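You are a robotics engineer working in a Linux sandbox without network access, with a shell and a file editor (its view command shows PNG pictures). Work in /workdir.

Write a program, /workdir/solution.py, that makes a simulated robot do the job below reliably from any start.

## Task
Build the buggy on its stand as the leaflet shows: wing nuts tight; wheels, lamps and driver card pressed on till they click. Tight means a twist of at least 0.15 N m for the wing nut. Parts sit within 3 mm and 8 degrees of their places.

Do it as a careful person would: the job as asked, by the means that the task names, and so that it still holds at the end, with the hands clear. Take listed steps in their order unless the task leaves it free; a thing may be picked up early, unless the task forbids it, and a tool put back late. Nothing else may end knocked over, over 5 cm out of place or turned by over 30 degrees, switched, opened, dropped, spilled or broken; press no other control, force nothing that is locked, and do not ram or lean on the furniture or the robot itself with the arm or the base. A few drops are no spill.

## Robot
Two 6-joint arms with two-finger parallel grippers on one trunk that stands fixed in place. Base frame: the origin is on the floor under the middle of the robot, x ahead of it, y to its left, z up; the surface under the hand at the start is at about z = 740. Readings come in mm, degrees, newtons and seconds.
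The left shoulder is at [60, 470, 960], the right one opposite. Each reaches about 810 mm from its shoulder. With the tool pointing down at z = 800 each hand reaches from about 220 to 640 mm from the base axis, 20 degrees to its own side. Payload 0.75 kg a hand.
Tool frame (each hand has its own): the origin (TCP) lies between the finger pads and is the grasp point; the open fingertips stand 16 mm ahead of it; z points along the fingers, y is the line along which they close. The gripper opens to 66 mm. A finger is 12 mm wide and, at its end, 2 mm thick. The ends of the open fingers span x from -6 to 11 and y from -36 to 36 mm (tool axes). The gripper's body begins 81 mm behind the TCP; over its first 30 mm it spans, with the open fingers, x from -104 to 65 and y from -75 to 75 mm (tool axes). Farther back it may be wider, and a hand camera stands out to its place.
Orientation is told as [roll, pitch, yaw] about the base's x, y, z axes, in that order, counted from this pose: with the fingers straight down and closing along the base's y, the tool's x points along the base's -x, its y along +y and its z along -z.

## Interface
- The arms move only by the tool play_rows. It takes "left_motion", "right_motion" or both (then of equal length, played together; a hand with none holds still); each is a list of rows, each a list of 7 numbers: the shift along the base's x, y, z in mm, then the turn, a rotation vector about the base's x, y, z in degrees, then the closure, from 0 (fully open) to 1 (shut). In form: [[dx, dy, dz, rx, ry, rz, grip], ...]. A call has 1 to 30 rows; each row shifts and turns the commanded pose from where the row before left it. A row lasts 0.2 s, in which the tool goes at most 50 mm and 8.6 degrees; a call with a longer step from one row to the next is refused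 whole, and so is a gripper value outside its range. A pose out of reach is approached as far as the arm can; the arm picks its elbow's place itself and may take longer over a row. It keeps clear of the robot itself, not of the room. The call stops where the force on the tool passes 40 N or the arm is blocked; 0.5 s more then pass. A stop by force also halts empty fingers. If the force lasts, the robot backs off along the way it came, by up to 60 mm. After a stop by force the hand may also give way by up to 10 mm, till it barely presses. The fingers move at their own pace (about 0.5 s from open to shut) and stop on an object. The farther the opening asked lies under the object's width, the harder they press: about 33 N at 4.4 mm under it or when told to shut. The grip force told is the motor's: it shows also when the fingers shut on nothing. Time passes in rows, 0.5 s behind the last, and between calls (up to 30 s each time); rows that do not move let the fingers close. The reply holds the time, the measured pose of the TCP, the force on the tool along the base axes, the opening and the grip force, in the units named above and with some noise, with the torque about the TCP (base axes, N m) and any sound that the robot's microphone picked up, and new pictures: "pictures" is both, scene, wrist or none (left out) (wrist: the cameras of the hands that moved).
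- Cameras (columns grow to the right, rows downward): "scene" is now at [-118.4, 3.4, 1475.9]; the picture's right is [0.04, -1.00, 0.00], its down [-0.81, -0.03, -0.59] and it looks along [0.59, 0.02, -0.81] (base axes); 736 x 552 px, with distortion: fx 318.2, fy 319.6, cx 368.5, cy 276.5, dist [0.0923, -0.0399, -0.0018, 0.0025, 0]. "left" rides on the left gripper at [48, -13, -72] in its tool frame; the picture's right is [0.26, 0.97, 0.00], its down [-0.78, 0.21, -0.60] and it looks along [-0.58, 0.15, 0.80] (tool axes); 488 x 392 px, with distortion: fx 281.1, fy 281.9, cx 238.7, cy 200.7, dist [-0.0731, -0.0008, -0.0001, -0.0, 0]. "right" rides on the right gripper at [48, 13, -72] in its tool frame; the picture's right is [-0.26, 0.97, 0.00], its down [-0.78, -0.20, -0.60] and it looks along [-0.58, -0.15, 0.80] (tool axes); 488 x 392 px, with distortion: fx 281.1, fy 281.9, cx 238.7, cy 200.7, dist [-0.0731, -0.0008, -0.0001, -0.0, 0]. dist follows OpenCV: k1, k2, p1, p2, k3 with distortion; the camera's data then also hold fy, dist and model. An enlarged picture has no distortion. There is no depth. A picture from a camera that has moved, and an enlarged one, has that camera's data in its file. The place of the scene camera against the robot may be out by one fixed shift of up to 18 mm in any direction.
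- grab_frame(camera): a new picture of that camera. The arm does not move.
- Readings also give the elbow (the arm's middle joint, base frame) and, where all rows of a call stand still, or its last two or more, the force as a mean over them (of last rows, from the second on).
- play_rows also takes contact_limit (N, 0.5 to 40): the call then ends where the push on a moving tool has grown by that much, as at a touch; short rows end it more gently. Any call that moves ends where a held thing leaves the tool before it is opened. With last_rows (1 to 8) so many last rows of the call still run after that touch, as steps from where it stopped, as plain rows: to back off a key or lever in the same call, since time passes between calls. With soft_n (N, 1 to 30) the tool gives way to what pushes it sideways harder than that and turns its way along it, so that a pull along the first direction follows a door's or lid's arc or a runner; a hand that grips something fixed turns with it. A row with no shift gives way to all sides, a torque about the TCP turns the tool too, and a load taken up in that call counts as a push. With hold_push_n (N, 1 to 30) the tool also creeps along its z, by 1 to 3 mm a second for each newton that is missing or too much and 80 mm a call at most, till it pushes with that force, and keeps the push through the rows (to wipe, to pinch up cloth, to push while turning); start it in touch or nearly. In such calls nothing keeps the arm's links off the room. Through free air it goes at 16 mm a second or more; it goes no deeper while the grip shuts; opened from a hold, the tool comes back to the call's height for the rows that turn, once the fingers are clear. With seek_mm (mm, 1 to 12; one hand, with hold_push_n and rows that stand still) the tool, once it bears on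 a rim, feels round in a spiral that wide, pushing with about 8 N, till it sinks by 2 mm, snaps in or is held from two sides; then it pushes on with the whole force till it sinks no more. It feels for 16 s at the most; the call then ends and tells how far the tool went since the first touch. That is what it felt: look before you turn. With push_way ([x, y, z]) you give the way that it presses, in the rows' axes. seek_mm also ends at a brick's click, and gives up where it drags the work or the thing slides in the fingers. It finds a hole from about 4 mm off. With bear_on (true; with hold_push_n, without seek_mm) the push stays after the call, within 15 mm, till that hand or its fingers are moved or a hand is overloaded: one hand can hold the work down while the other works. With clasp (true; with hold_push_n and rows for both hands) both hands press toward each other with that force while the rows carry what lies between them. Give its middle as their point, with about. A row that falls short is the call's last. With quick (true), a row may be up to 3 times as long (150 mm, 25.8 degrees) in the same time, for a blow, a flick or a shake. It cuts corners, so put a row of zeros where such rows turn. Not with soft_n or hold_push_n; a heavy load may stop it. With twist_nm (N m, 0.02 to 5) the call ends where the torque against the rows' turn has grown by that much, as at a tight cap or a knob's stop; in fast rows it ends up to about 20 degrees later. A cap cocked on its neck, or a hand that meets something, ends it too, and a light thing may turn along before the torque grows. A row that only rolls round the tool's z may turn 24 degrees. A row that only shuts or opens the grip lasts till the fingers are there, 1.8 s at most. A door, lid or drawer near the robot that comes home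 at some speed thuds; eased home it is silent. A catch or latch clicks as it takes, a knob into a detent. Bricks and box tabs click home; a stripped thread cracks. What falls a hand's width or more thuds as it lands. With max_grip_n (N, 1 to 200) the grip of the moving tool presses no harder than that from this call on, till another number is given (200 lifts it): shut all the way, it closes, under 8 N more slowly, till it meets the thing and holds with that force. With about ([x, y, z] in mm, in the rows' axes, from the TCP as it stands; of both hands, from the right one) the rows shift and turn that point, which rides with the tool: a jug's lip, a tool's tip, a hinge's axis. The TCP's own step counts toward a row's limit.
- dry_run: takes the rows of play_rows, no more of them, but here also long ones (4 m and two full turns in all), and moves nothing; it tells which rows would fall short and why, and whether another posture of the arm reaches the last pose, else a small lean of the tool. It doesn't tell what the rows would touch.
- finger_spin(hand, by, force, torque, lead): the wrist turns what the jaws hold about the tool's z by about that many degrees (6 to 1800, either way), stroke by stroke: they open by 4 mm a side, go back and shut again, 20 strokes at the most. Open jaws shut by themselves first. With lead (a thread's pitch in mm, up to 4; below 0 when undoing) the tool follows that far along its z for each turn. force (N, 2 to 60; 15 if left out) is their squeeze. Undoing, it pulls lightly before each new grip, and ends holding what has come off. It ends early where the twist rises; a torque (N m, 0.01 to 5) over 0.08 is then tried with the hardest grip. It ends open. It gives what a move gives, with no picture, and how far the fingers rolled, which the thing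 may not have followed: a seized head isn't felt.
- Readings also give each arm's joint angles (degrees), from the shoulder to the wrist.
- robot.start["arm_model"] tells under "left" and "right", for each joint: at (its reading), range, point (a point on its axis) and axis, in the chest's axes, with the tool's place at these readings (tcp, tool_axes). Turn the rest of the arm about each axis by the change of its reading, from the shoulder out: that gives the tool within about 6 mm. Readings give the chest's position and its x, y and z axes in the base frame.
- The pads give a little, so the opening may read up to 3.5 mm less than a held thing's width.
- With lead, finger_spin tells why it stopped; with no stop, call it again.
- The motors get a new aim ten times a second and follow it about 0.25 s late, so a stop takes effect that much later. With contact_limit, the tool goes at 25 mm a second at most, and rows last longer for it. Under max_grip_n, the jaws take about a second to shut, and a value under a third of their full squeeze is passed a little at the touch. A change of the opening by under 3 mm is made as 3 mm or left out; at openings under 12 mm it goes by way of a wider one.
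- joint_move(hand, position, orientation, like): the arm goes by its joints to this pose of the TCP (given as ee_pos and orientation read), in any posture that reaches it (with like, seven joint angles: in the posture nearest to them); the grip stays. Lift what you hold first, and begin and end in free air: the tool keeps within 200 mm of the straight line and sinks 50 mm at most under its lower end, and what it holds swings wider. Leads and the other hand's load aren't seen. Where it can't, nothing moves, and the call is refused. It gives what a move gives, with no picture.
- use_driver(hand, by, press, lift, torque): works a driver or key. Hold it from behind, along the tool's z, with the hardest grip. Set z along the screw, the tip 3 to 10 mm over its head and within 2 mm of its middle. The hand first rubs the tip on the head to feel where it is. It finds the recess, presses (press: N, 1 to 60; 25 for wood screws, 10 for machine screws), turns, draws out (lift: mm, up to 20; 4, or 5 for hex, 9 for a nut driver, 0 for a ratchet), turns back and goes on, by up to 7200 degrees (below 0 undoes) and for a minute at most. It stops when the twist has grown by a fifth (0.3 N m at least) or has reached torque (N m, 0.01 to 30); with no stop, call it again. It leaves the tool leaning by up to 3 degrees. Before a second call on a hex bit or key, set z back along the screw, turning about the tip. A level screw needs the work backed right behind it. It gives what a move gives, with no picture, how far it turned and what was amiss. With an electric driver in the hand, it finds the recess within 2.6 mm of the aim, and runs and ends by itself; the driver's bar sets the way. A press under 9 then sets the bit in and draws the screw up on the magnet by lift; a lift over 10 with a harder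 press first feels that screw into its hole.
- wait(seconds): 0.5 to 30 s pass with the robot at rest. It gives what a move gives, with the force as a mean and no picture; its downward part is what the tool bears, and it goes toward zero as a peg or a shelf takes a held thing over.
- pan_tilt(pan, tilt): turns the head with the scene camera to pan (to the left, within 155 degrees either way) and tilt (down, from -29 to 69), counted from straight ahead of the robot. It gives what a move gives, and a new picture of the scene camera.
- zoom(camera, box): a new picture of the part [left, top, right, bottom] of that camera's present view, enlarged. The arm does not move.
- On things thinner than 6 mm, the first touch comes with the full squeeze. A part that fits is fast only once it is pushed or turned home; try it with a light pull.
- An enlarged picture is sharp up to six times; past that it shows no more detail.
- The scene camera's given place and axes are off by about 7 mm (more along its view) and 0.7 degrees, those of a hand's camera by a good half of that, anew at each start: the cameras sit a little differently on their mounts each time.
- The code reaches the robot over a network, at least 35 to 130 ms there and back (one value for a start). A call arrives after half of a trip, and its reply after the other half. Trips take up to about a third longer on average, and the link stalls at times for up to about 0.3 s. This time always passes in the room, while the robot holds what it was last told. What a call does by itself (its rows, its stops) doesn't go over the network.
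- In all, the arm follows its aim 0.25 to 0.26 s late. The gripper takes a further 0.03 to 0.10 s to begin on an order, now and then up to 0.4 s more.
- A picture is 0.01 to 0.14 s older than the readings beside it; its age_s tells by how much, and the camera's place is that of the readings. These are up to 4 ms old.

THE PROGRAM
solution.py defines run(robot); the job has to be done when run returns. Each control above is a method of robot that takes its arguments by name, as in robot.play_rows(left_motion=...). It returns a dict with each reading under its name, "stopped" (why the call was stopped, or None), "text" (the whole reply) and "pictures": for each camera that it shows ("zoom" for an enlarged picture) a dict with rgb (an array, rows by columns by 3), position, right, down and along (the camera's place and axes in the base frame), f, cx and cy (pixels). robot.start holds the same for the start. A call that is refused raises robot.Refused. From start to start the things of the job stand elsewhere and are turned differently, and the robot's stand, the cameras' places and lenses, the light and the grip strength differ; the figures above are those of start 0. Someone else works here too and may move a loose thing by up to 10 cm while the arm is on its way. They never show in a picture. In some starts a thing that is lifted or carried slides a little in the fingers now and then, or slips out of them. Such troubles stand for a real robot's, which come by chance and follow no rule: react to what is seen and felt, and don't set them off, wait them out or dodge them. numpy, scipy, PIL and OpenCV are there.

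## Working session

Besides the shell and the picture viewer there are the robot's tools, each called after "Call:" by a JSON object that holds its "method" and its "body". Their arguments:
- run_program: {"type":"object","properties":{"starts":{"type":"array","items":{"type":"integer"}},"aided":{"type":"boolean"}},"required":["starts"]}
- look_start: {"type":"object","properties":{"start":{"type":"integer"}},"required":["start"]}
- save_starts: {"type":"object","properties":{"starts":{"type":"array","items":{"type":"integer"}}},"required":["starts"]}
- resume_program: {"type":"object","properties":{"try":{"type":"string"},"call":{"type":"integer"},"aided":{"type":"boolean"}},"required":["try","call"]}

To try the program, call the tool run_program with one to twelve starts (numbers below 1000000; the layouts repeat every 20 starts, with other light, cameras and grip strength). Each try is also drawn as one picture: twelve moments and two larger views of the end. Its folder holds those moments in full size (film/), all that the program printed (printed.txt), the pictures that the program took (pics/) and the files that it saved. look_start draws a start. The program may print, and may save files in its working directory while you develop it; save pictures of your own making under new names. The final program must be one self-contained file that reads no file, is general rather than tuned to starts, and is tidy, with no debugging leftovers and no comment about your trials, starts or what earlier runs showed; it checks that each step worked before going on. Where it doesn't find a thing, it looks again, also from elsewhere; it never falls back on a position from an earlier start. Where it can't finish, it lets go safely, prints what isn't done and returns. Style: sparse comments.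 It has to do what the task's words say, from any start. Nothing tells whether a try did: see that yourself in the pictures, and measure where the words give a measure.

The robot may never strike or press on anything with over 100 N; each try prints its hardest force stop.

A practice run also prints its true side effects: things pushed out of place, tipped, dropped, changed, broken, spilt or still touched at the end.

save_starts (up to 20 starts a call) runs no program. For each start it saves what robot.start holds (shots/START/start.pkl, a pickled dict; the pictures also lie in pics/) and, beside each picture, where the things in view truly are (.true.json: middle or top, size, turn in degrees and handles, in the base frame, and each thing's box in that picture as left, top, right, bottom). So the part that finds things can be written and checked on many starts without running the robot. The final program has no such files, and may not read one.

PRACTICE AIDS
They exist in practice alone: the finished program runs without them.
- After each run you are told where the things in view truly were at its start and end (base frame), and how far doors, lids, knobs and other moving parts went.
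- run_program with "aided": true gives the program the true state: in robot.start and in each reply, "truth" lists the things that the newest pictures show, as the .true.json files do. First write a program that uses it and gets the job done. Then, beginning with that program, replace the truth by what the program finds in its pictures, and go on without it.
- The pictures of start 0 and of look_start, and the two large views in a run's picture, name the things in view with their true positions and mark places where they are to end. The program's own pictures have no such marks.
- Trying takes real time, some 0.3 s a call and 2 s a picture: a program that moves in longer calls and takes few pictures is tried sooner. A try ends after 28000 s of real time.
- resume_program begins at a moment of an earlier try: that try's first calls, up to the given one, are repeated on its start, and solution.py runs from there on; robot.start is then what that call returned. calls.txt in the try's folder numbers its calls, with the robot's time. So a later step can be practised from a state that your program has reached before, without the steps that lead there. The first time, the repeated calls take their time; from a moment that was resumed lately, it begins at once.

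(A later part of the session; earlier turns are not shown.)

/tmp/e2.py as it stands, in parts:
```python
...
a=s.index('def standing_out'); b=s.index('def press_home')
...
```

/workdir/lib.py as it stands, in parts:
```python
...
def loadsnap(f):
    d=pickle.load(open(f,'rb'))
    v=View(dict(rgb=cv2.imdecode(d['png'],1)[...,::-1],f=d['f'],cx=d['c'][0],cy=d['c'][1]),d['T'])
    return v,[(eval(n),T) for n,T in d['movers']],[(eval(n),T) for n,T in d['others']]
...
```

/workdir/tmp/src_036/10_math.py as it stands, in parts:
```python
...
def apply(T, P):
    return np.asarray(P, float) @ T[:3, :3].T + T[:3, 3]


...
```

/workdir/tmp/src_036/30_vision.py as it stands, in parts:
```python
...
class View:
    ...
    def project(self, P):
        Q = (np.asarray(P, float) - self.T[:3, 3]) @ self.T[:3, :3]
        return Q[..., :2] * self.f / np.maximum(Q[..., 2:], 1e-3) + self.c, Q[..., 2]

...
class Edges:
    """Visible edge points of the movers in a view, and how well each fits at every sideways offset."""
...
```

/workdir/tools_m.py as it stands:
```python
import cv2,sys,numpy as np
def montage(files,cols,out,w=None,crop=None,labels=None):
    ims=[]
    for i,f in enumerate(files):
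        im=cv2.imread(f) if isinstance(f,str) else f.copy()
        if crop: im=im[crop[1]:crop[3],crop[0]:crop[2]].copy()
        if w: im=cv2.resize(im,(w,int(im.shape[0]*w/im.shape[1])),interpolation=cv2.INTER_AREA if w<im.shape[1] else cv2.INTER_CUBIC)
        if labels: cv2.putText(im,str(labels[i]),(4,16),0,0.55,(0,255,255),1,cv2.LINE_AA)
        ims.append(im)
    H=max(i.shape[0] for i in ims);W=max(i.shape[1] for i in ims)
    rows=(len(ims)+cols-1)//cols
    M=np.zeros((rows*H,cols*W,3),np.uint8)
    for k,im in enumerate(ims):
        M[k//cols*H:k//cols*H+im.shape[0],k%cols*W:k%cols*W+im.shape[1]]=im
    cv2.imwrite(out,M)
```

View /workdir/tmp/a.png

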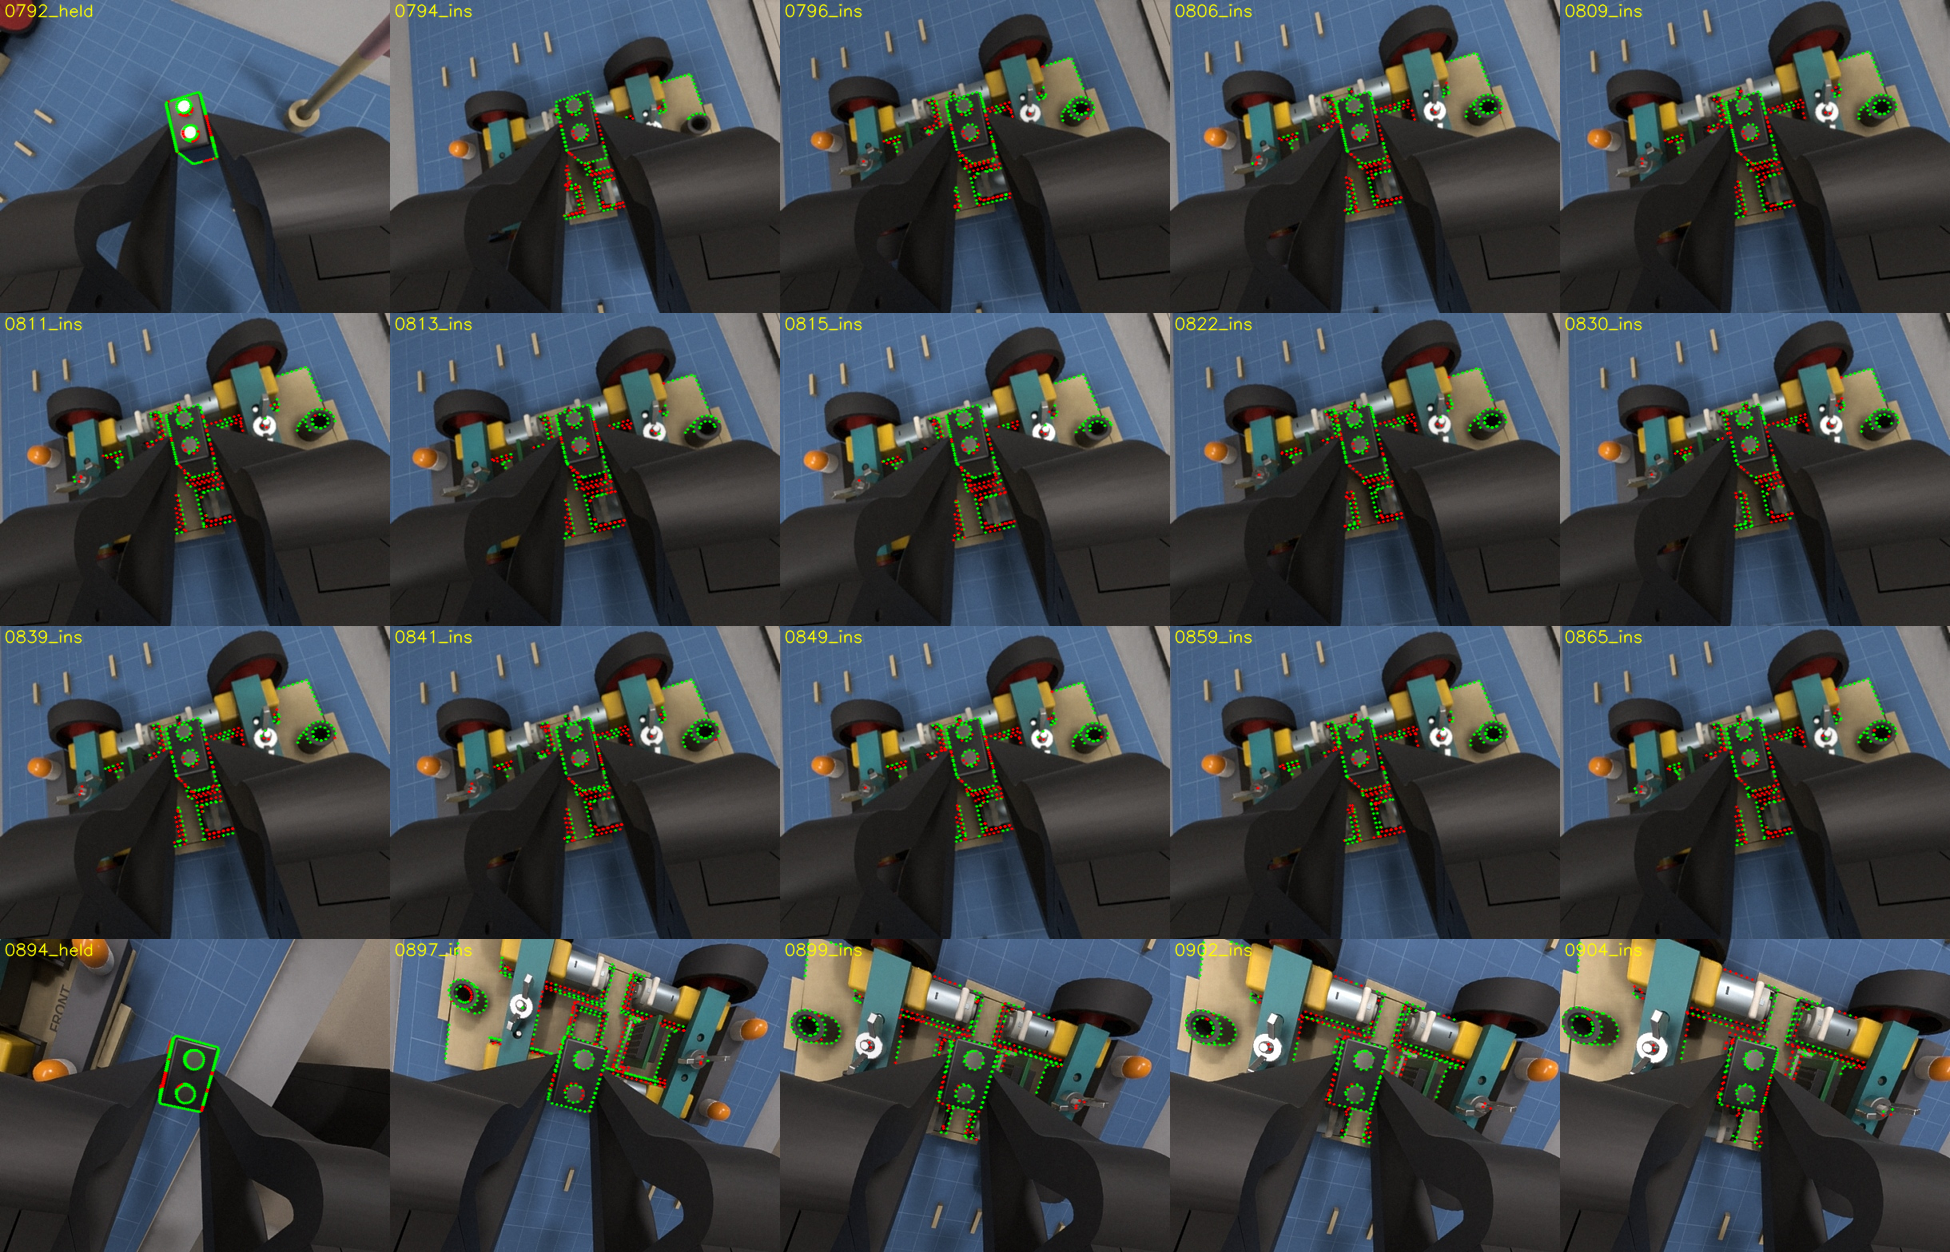

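```bash
cd /workdir; cat crop.py; cat > t62.py <<'E'
from lib import *
ims=[]
for f in sys.argv[1:]:
    v,m,o=loadsnap(glob.glob('/workdir/runs/'+f+'*')[0])
    c=v.project(apply(m[0][1],m[0][0].centre))[0]; H=int(os.environ.get('H',75)); S=480/2/H
    x,y=int(c[0]-H),int(c[1]-H)
    raw=cv2.resize(v.rgb[y:y+2*H,x:x+2*H,::-1],None,fx=S,fy=S,interpolation=cv2.INTER_CUBIC)
    raw=np.uint8(255*(raw/255.)**.6)
    ov=raw.copy(); e=Edges(v,m,o,4,2500)
    for p in e.uv: cv2.circle(ov,(int(((p[0]-x+.5)*S-.5)*16),int(((p[1]-y+.5)*S-.5)*16)),12,(0,255,0),-1,cv2.LINE_AA,4)
    ims+=[raw,ov]
montage(ims,4,'/workdir/tmp/a.png')
E
./r t62.py 036_start21/dbg/0792 036_start21/dbg/0809 036_start21/dbg/0865 036_start21/dbg/0894 036_start21/dbg/0902 036_start21/dbg/0904
```

```text
# crop.py RUN first last tags half(px) zoom cols : crops round the first mover, raw | overlay
from lib import *
d=glob.glob('/workdir/runs/'+sys.argv[1]+'*')[0]; a,b=int(sys.argv[2]),int(sys.argv[3]); tag=sys.argv[4]; h=int(sys.argv[5]); k=float(sys.argv[6])
fs=[f for f in sorted(glob.glob(d+'/dbg/*.pkl')) if a<=int(os.path.basename(f)[:4])<=b and any(t in os.path.basename(f) for t in tag.split(','))]
ims=[];L=[]
for f in fs:
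    v,m,o=loadsnap(f); c=v.project(apply(m[0][1],m[0][0].centre))[0]*k
    for im in ([cv2.resize(v.rgb[...,::-1],None,fx=k,fy=k,interpolation=cv2.INTER_CUBIC)] if 'one' not in sys.argv else [])+([overlay(v,m,o,scale=k,count=1500)] if 'raw' not in sys.argv else []):
        ims.append(cv2.getRectSubPix(im,(int(2*h*k),)*2,tuple(map(float,c)))); L.append(os.path.basename(f)[:-4])
montage(ims,int(sys.argv[7]),'/workdir/tmp/a.png',labels=L); print(len(ims),v.w,v.f)
```

View /workdir/tmp/a.png

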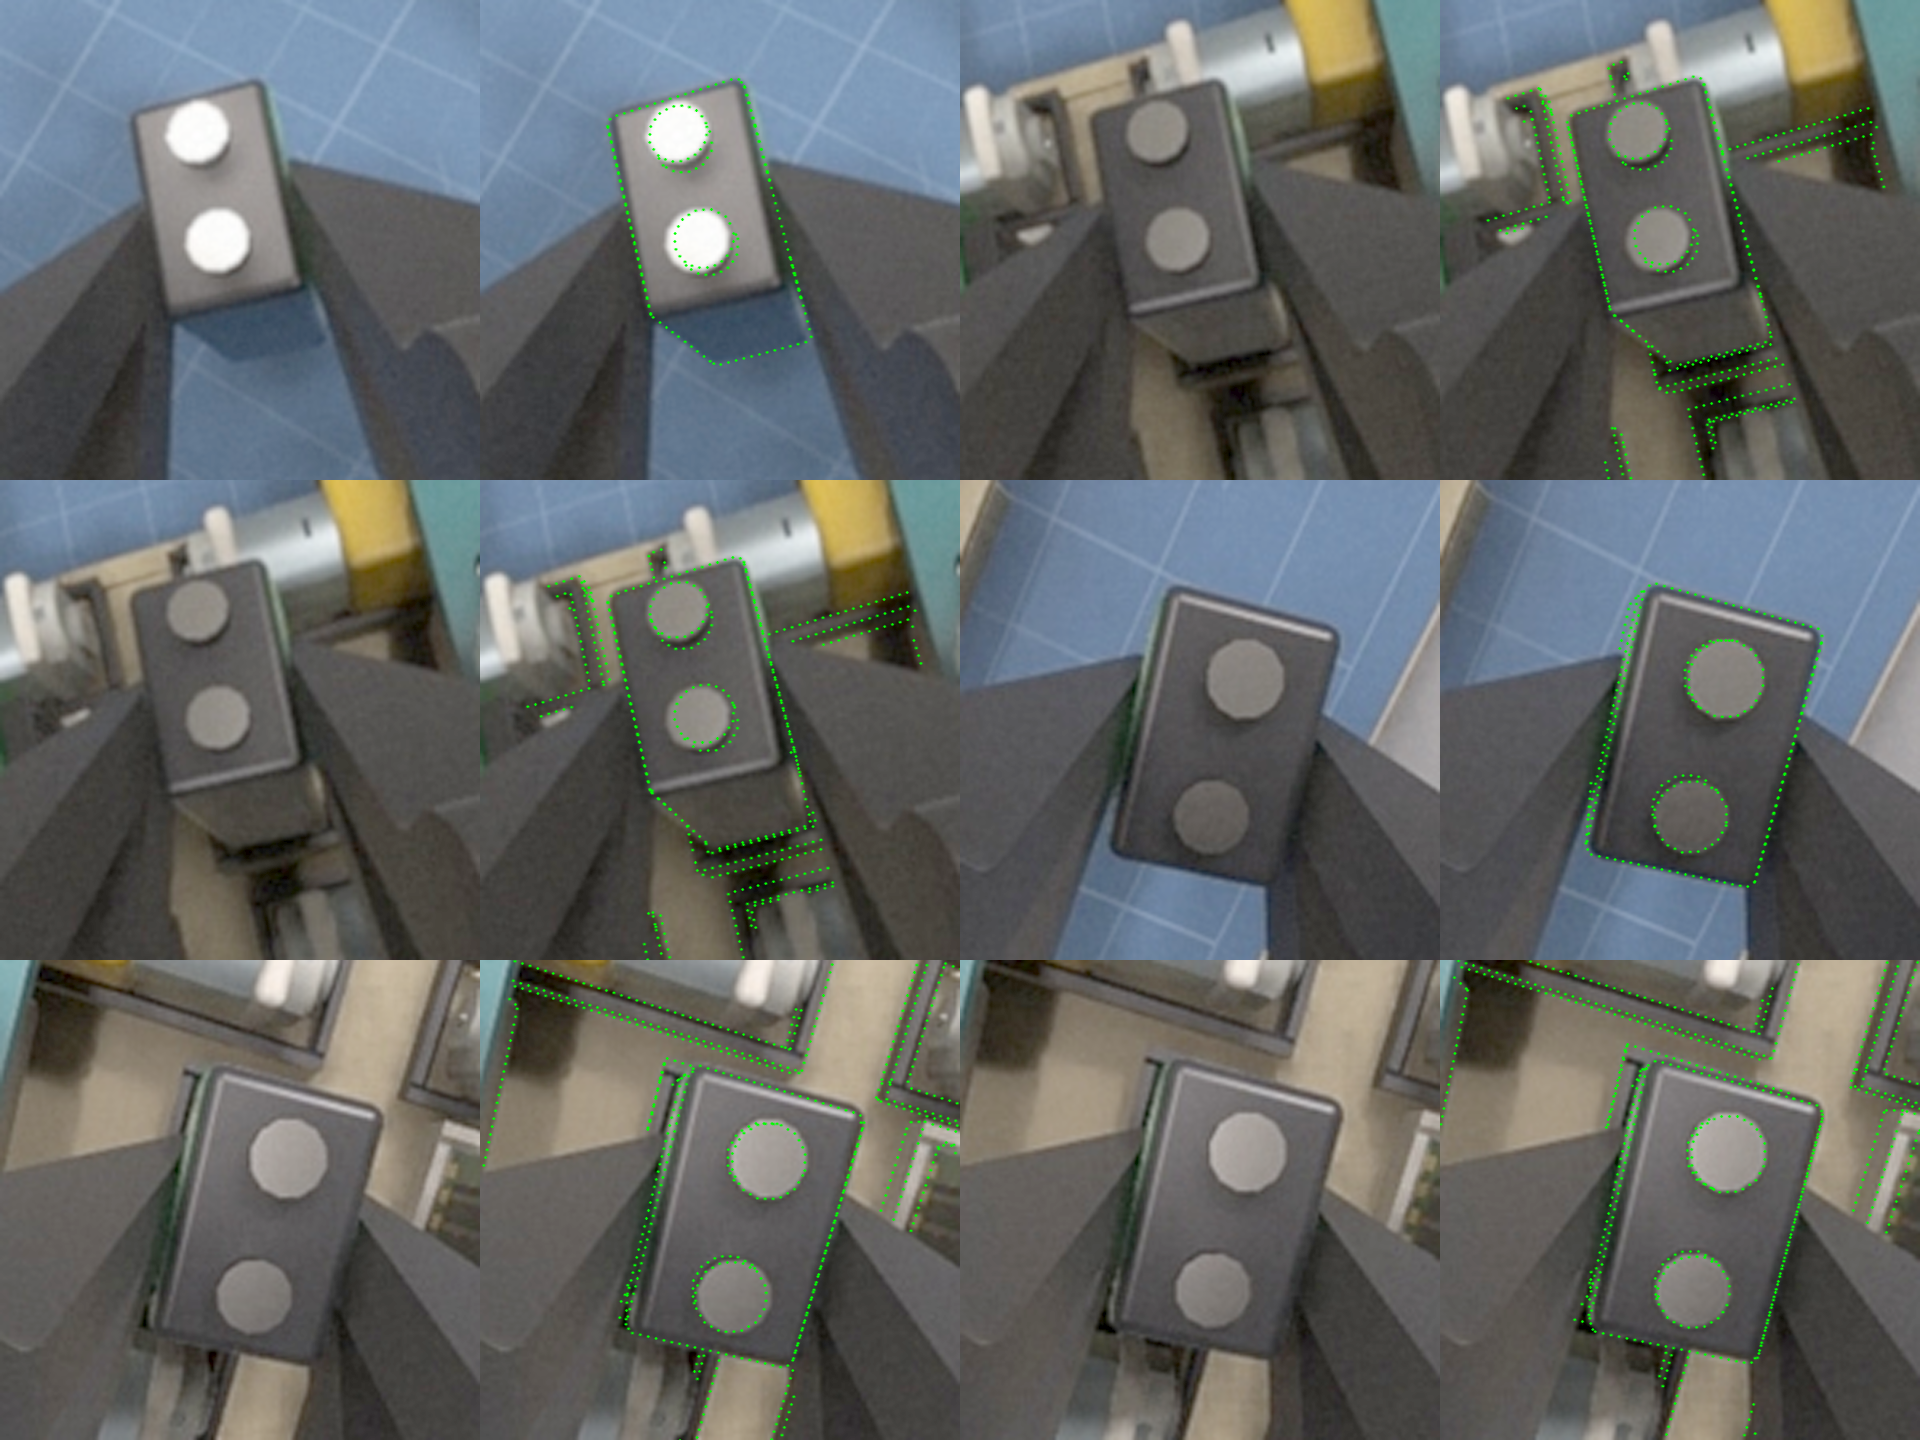

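```bash
cd /workdir; ls; wc -l src/*; cat src/10_math.py src/20_solids.py src/45_hand.py
```

```text
__pycache__
build.py
cfg.json
crop.py
dev.py
dev0.py
dev1.py
dev2.py
e1.py
e10.py
e11.py
e2.py
e3.py
e4.py
e5.py
e6.py
e7.py
e8.py
e9.py
ed.py
est.py
kin.py
lib.py
pics
plot.py
pmodel.py
r
runs
shots
show.py
solution.py
src
start0
t1.py
t10.py
t11.py
t12.py
t13.py
t14.py
t15.py
t16.py
t17.py
t18.py
t19.py
t2.py
t20.py
t21.py
t22.py
t23.py
t23f.py
t24.py
t25.py
t26.py
t27.py
t28.py
t29.py
t3.py
t30.py
t31.py
t32.py
t33.py
t34.py
t35.py
t36.py
t37.py
t38.py
t39.py
t4.py
t40.py
t41.py
t42.py
t43.py
t44.py
t45.py
t46.py
t47.py
t48.py
t49.py
t5.py
t50.py
t51.py
t52.py
t53.py
t54.py
t55.py
t56.py
t57.py
t58.py
t59.py
t6.py
t60.py
t61.py
t62.py
t7.py
t8.py
t9.py
t_ed.py
tmp
tools_m.py
    77 src/10_math.py
   121 src/20_solids.py
   205 src/30_vision.py
   187 src/40_models.py
   104 src/45_hand.py
   258 src/50_find.py
   218 src/60_plan.py
   368 src/70_arm.py
   171 src/75_cell.py
   182 src/80_skills.py
   248 src/81_fit.py
   138 src/82_screw.py
    92 src/83_board.py
   107 src/90_main.py
  2476 total
import math

import cv2
import numpy as np
from scipy.optimize import linprog, nnls
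from scipy.spatial.transform import Rotation

X, Y, Z = np.eye(3)
RAD = math.pi / 180
DOWN = np.diag([-1.0, 1.0, -1.0])


def vec(*a):
    return np.array(a, float)


def norm(v):
    return float(np.linalg.norm(v))


def unit(v):
    return v / max(norm(v), 1e-12)


def rot(v):
    return cv2.Rodrigues(np.asarray(v, float) * RAD)[0]


def rotvec(R):
    v = vec(R[2, 1] - R[1, 2], R[0, 2] - R[2, 0], R[1, 0] - R[0, 1])
    a = math.atan2(norm(v), R[0, 0] + R[1, 1] + R[2, 2] - 1)
    return unit(v) * a / RAD if a < 3 else Rotation.from_matrix(R).as_rotvec(degrees=True)


def angle(a, b):
    return math.degrees(math.acos(min(1.0, max(-1.0, float(unit(a) @ unit(b))))))


def pose(p=(0, 0, 0), R=None):
    T = np.eye(4)
    T[:3, 3] = p
    if R is not None:
        T[:3, :3] = R
    return T


def inv(T):
    return pose(-T[:3, :3].T @ T[:3, 3], T[:3, :3].T)


def apply(T, P):
    return np.asarray(P, float) @ T[:3, :3].T + T[:3, 3]


def shifted(T, d):
    return pose(T[:3, 3] + d, T[:3, :3])


def motion(d, about):
    """Rigid motion by shift d[:3] and turn d[3:] about a point."""
    R = rot(d[3:])
    return pose(about + d[:3] - R @ about, R)


def between(A, B, about=None):
    """The shift and turn that take pose A to pose B."""
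    about = A[:3, 3] if about is None else about
    M = B @ inv(A)
    return np.r_[apply(M, about) - about, rotvec(M[:3, :3])]


def spread(shift, turn, R=np.eye(3)):
    """Square root of a pose covariance, from deviations along the axes of R."""
    L = np.zeros((6, 6))
    L[:3, :3] = R * (np.ones(3) * shift)
    L[3:, 3:] = R * (np.ones(3) * turn)
    return L
# ---------------------------------------------------------------- solids

class Solid:
    """A convex solid lofted through rings of points."""

    def __init__(self, rings, colour, curved=False, trust=1.0):
        V = np.array(rings, float)
        K, N = V.shape[:2]
        self.points, self.colour, self.trust = V.reshape(-1, 3), vec(*colour), trust
        self.centre = (self.points.min(0) + self.points.max(0)) / 2
        self.radius = np.linalg.norm(self.points - self.centre, axis=1).max()
        W = np.roll(V, -1, 1)
        n = np.cross(W[1:] - V[:-1], V[1:] - W[:-1]).reshape(-1, 3)
        on = np.r_[V[:-1].reshape(-1, 3), V[0, :1], V[-1, :1]]
        n = np.r_[n, [np.cross(V[k], W[k]).sum(0) for k in (0, -1)]]
        n /= np.linalg.norm(n, axis=1)[:, None]
        n *= np.sign(((on - self.points.mean(0)) * n).sum(1))[:, None]
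        self.n, self.d = n, (n * on).sum(1)
        side = np.arange((K - 1) * N).reshape(K - 1, N)
        caps = np.full((1, N), (K - 1) * N)
        self.a = np.r_[V.reshape(-1, 3), V[:-1].reshape(-1, 3)]
        self.b = np.r_[W.reshape(-1, 3), V[1:].reshape(-1, 3)]
        self.n1 = n[np.r_[np.r_[caps, side].ravel(), side.ravel()]]
        self.n2 = n[np.r_[np.r_[side, caps + 1].ravel(), np.roll(side, 1, 1).ravel()]]
        self.smooth = np.full(len(self.a), curved)
        self.smooth[:N] = self.smooth[(K - 1) * N:K * N] = False


AXES = {'x': [2, 0, 1], 'y': [0, 2, 1], 'z': [0, 1, 2]}


def prism(outline, lo, hi, colour, axis='z', **kw):
    return Solid([np.c_[outline, np.full(len(outline), h)][:, AXES[axis]] for h in (lo, hi)], colour, **kw)


def box(x0, x1, y0, y1, z0, z1, colour, **kw):
    return prism([(x0, y0), (x1, y0), (x1, y1), (x0, y1)], z0, z1, colour, **kw)


def lathe(at, profile, colour, axis='z', sides=20, **kw):
    t = np.arange(sides) * 2 * math.pi / sides
    grow = 2 / (1 + math.cos(math.pi / sides))
    rings = [np.c_[at[0] + grow * r * np.cos(t), at[1] + grow * r * np.sin(t), np.full(sides, h)] for r, h in profile]
    return Solid([ring[:, AXES[axis]] for ring in rings], colour, curved=True, **kw)


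def rod(at, r, lo, hi, colour, axis='z', **kw):
    return lathe(at, [(r, lo), (r, hi)], colour, axis, **kw)


def skin(solid, gap):
    """Points all over a solid that has two rings."""
    low, high = np.split(solid.points, 2)
    points = []
    for t in np.linspace(0, 1, int(np.linalg.norm(high - low, axis=1).max() / gap) + 2):
        ring = low + (high - low) * t
        for size in np.linspace(1, 0, int(solid.radius / 2 / gap) + 2 if t in (0, 1) else 1):
            loop = ring.mean(0) + (ring - ring.mean(0)) * size
            for a, b in zip(loop, np.roll(loop, -1, 0)):
                points.append(np.linspace(a, b, int(norm(b - a) / gap) + 1, endpoint=False))
    points = np.concatenate(points)
    return points[np.unique(np.rint(points / gap * 3), axis=0, return_index=True)[1]]


class Shape:
    """Convex solids, and lines drawn on level ground, in one frame."""

    def __init__(self, solids, lines=(), shiny=False):
        self.solids, self.shiny = solids, shiny
        self.centres = np.array([s.centre for s in solids])
        self.radii = np.array([s.radius for s in solids])
        self.points = np.concatenate([s.points for s in solids])
        self.los, self.his = [np.array([f(s.points, 0) for s in solids]) for f in (np.min, np.max)]
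        self.lo, self.hi = self.los.min(0), self.his.max(0)
        self.centre = (self.lo + self.hi) / 2
        self.radius = np.linalg.norm(self.points - self.centre, axis=1).max()
        cols = [np.concatenate([getattr(s, k) for s in solids]) for k in ('a', 'b', 'n1', 'n2', 'smooth')]
        cols.append(np.concatenate([np.full(len(s.a), s.trust) for s in solids]))
        cols.append(np.zeros(len(cols[0]), bool))
        if len(lines):
            L, m = np.array(lines, float), len(lines)
            up = np.tile(Z, (m, 1))
            more = [L[:, 0], L[:, 1], up, up, np.zeros(m, bool), np.ones(m), np.ones(m, bool)]
            cols = [np.concatenate(c) for c in zip(cols, more)]
        a, b = cols[:2]
        cuts = np.ceil(np.linalg.norm(b - a, axis=1) / 16 + 1e-9).astype(int) * (cols[5] > 0)
        i = np.repeat(np.arange(len(a)), cuts)
        k = np.arange(len(i)) - np.repeat(np.cumsum(cuts) - cuts, cuts)
        step = (b - a)[i] / cuts[i, None]
        self.source, self.span = i, np.c_[k, k + 1] / cuts[i, None]
        self.a, self.b = a[i] + step * k[:, None], a[i] + step * (k[:, None] + 1)
        self.n1, self.n2, self.smooth, self.trust, self.line = [c[i] for c in cols[2:]]


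def cast(things, origin, rays, shade=0.34):
    """Distance, shaded colour and index of the first thing that each unit ray meets."""
    dist = np.full(len(rays), np.inf)
    colour = np.full((len(rays), 3), 128.0)
    who = np.full(len(rays), -1)
    for k, (shape, T) in enumerate(things):
        R = T[:3, :3]
        o, D = (origin - T[:3, 3]) @ R, rays @ R
        c = shape.centre - o
        near = np.nonzero(c @ c - np.maximum(D @ c, 0) ** 2 < shape.radius ** 2)[0]
        if not len(near):
            continue
        C = shape.centres - o
        close = (C * C).sum(1) - np.maximum(D[near] @ C.T, 0) ** 2 < shape.radii ** 2
        for j in np.nonzero(close.any(0))[0]:
            s, i = shape.solids[j], near[close[:, j]]
            slope = D[i] @ s.n.T
            slope[slope == 0] = 1e-12
            t = (s.d - s.n @ o) / slope
            entry = np.where(slope < 0, t, -np.inf)
            face = entry.argmax(1)
            t_in = entry[np.arange(len(i)), face]
            hit = (t_in < np.where(slope > 0, t, np.inf).min(1)) & (t_in > 0) & (t_in < dist[i])
            i = i[hit]
            dist[i], who[i] = t_in[hit], k
            colour[i] = s.colour * (1 - shade + shade * np.maximum(s.n[face[hit]] @ R[2], 0))[:, None]
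    return dist, colour, who
# ---------------------------------------------------------------- gripper and arm geometry

TIP = vec(4.2, 0, 16)
WIDE = 66.0
LENS = vec(48, 0, -72)
UPPER, FORE, HAND, CROOK = math.hypot(59.55, 300), 300.0, 199.75, math.degrees(math.atan2(59.55, 300))
STIFFNESS = vec(1.38, 4.6, 4.0, 1.36, 0.645, 0.55)  # N m for a degree
LIMITS = np.array([[-175, 175], [-104, 70], [2, 178], [-175, 175], [10, 126], [-175, 175]], float)


def make_finger(s):
    blade = Solid([[(-0.9, 0, 16), (9.2, 0, 16), (9.2, s * 1.5, 16), (-0.9, s * 1.5, 16)],
                   [(-19.6, s * 5.2, -33), (18.4, s * 5.2, -33), (18.4, s * 23.5, -33), (-19.6, s * 23.5, -33)]], GRIPPER)
    blade.smooth[:] = True
    bulge = [(-19.9, -33), (18.4, -33), (27, -40), (31, -48), (27, -57), (-24, -57), (-29, -48)]
    return Shape([blade, prism(bulge, s * 5, s * 29, GRIPPER, 'y', trust=0), box(-22, 21, s * 6, s * 28, -74, -57, GRIPPER, trust=0)])


FINGERS = {s: make_finger(s) for s in BOTH}
PALM = Shape([box(-22, 20, -75, 75, -102, -73, GRIPPER), box(-33, 20, -60, 60, -102, -90, GRIPPER),
              box(38, 68, -28, 28, -96, -66, GRIPPER), box(18, 60, -22, 22, -120, -90, GRIPPER),
              box(-38, 18, -20, 20, -134, -100, GRIPPER), box(-115, -38, -24, 24, -140, -93, GRIPPER),
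              box(-28, 28, -36, 36, -230, -134, GRIPPER)])
FINGER_SKIN = np.concatenate([skin(s, gap) for s, gap in zip(FINGERS[1].solids, (3.5, 9, 12))])
PALM_SKIN = np.concatenate([skin(s, 14) for s in PALM.solids])


def hand_points(opening):
    one = FINGER_SKIN + Y * opening / 2
    return np.r_[one, one * (1, -1, 1), PALM_SKIN]


# The farther from the fingertips, the less well a point's place is known.
HAND_SLACK = np.clip((10 - hand_points(0)[:, 2]) * 0.055, 0, 7)


def finger_things(T, opening):
    return [(FINGERS[s], T @ pose(s * Y * opening / 2)) for s in BOTH]


def clearance(points, things, slack=0.0, enough=8.0):
    """The least distance from the points, less their slack, to the things; no more than `enough`."""
    least, reach = enough, enough + np.max(slack)
    slack = np.broadcast_to(slack, len(points))
    lo, hi = points.min(0) - reach, points.max(0) + reach
    for shape, T in things:
        c = apply(T, shape.centre)
        if norm(c - np.clip(c, lo, hi)) > shape.radius:
            continue
        P = (points - T[:3, 3]) @ T[:3, :3]
        near = ((P > shape.lo - reach) & (P < shape.hi + reach)).all(1)
        if not near.any():
            continue
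        P, give = P[near], slack[near]
        for j in np.nonzero(((shape.los < P.max(0) + reach) & (shape.his > P.min(0) - reach)).all(1))[0]:
            s = shape.solids[j]
            least = min(least, ((P @ s.n.T - s.d).max(1) - give).min())
    return float(least)


def about_z(a):
    c, s = math.cos(a * RAD), math.sin(a * RAD)
    return np.array([[c, -s, 0], [s, c, 0], [0, 0, 1]])


def about_y(a):
    c, s = math.cos(a * RAD), math.sin(a * RAD)
    return np.array([[c, 0, s], [0, 1, 0], [-s, 0, c]])


def forward(side, q):
    """The tool's pose in the base frame, and its Jacobian about the TCP for degrees."""
    shoulder = vec(60, 470 * side, 960)
    A = about_z(-side * q[0])
    B = A @ about_y(q[1])
    C = B @ about_y(q[2])
    D = C @ about_z(-side * q[3])
    R = D @ about_y(q[4]) @ about_z(-side * q[5])
    elbow = shoulder + B @ vec(59.55, 0, 300)
    wrist = elbow + C[:, 2] * FORE
    tcp = wrist + R[:, 2] * HAND
    axes = np.array([-side * Z, A[:, 1], A[:, 1], -side * C[:, 2], D[:, 1], -side * R[:, 2]])
    levers = tcp - np.array([shoulder, shoulder, elbow, wrist, wrist, wrist])
    return pose(tcp, R), np.c_[np.cross(axes, levers) * RAD, axes].T


def inverse(side, T):
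    """Joint angles for one or many tool poses in the base frame, and the wrist's distance from the shoulder."""
    R = T[..., :3, :3]
    W = T[..., :3, 3] - R[..., 2] * HAND - vec(60, 470 * side, 960)
    d = np.linalg.norm(W, axis=-1)
    az, dip = np.arctan2(W[..., 1], W[..., 0]), np.arccos(W[..., 2] / d)
    a = np.arccos(np.clip((UPPER ** 2 + d ** 2 - FORE ** 2) / (2 * UPPER * d), -1, 1))
    b = np.arccos(np.clip((FORE ** 2 + d ** 2 - UPPER ** 2) / (2 * FORE * d), -1, 1))
    ca, sa, cb, sb = [v[..., None] for v in (np.cos(az), np.sin(az), np.cos(dip + b), np.sin(dip + b))]
    u, v, w = ca * R[..., 0, :] + sa * R[..., 1, :], ca * R[..., 1, :] - sa * R[..., 0, :], R[..., 2, :]
    u, w = cb * u - sb * w, sb * u + cb * w
    q = [-side * az, dip - a - CROOK * RAD, a + b + CROOK * RAD, -side * np.arctan2(v[..., 2], u[..., 2]),
         np.arccos(np.clip(w[..., 2], -1, 1)), -side * np.arctan2(w[..., 1], -w[..., 0])]
    return np.stack(q, -1) / RAD, d


def within(q, d, margin=0.0, reach=603.0):
    return ((q >= LIMITS[:, 0] + margin) & (q <= LIMITS[:, 1] - margin)).all(-1) & (d < reach)
```

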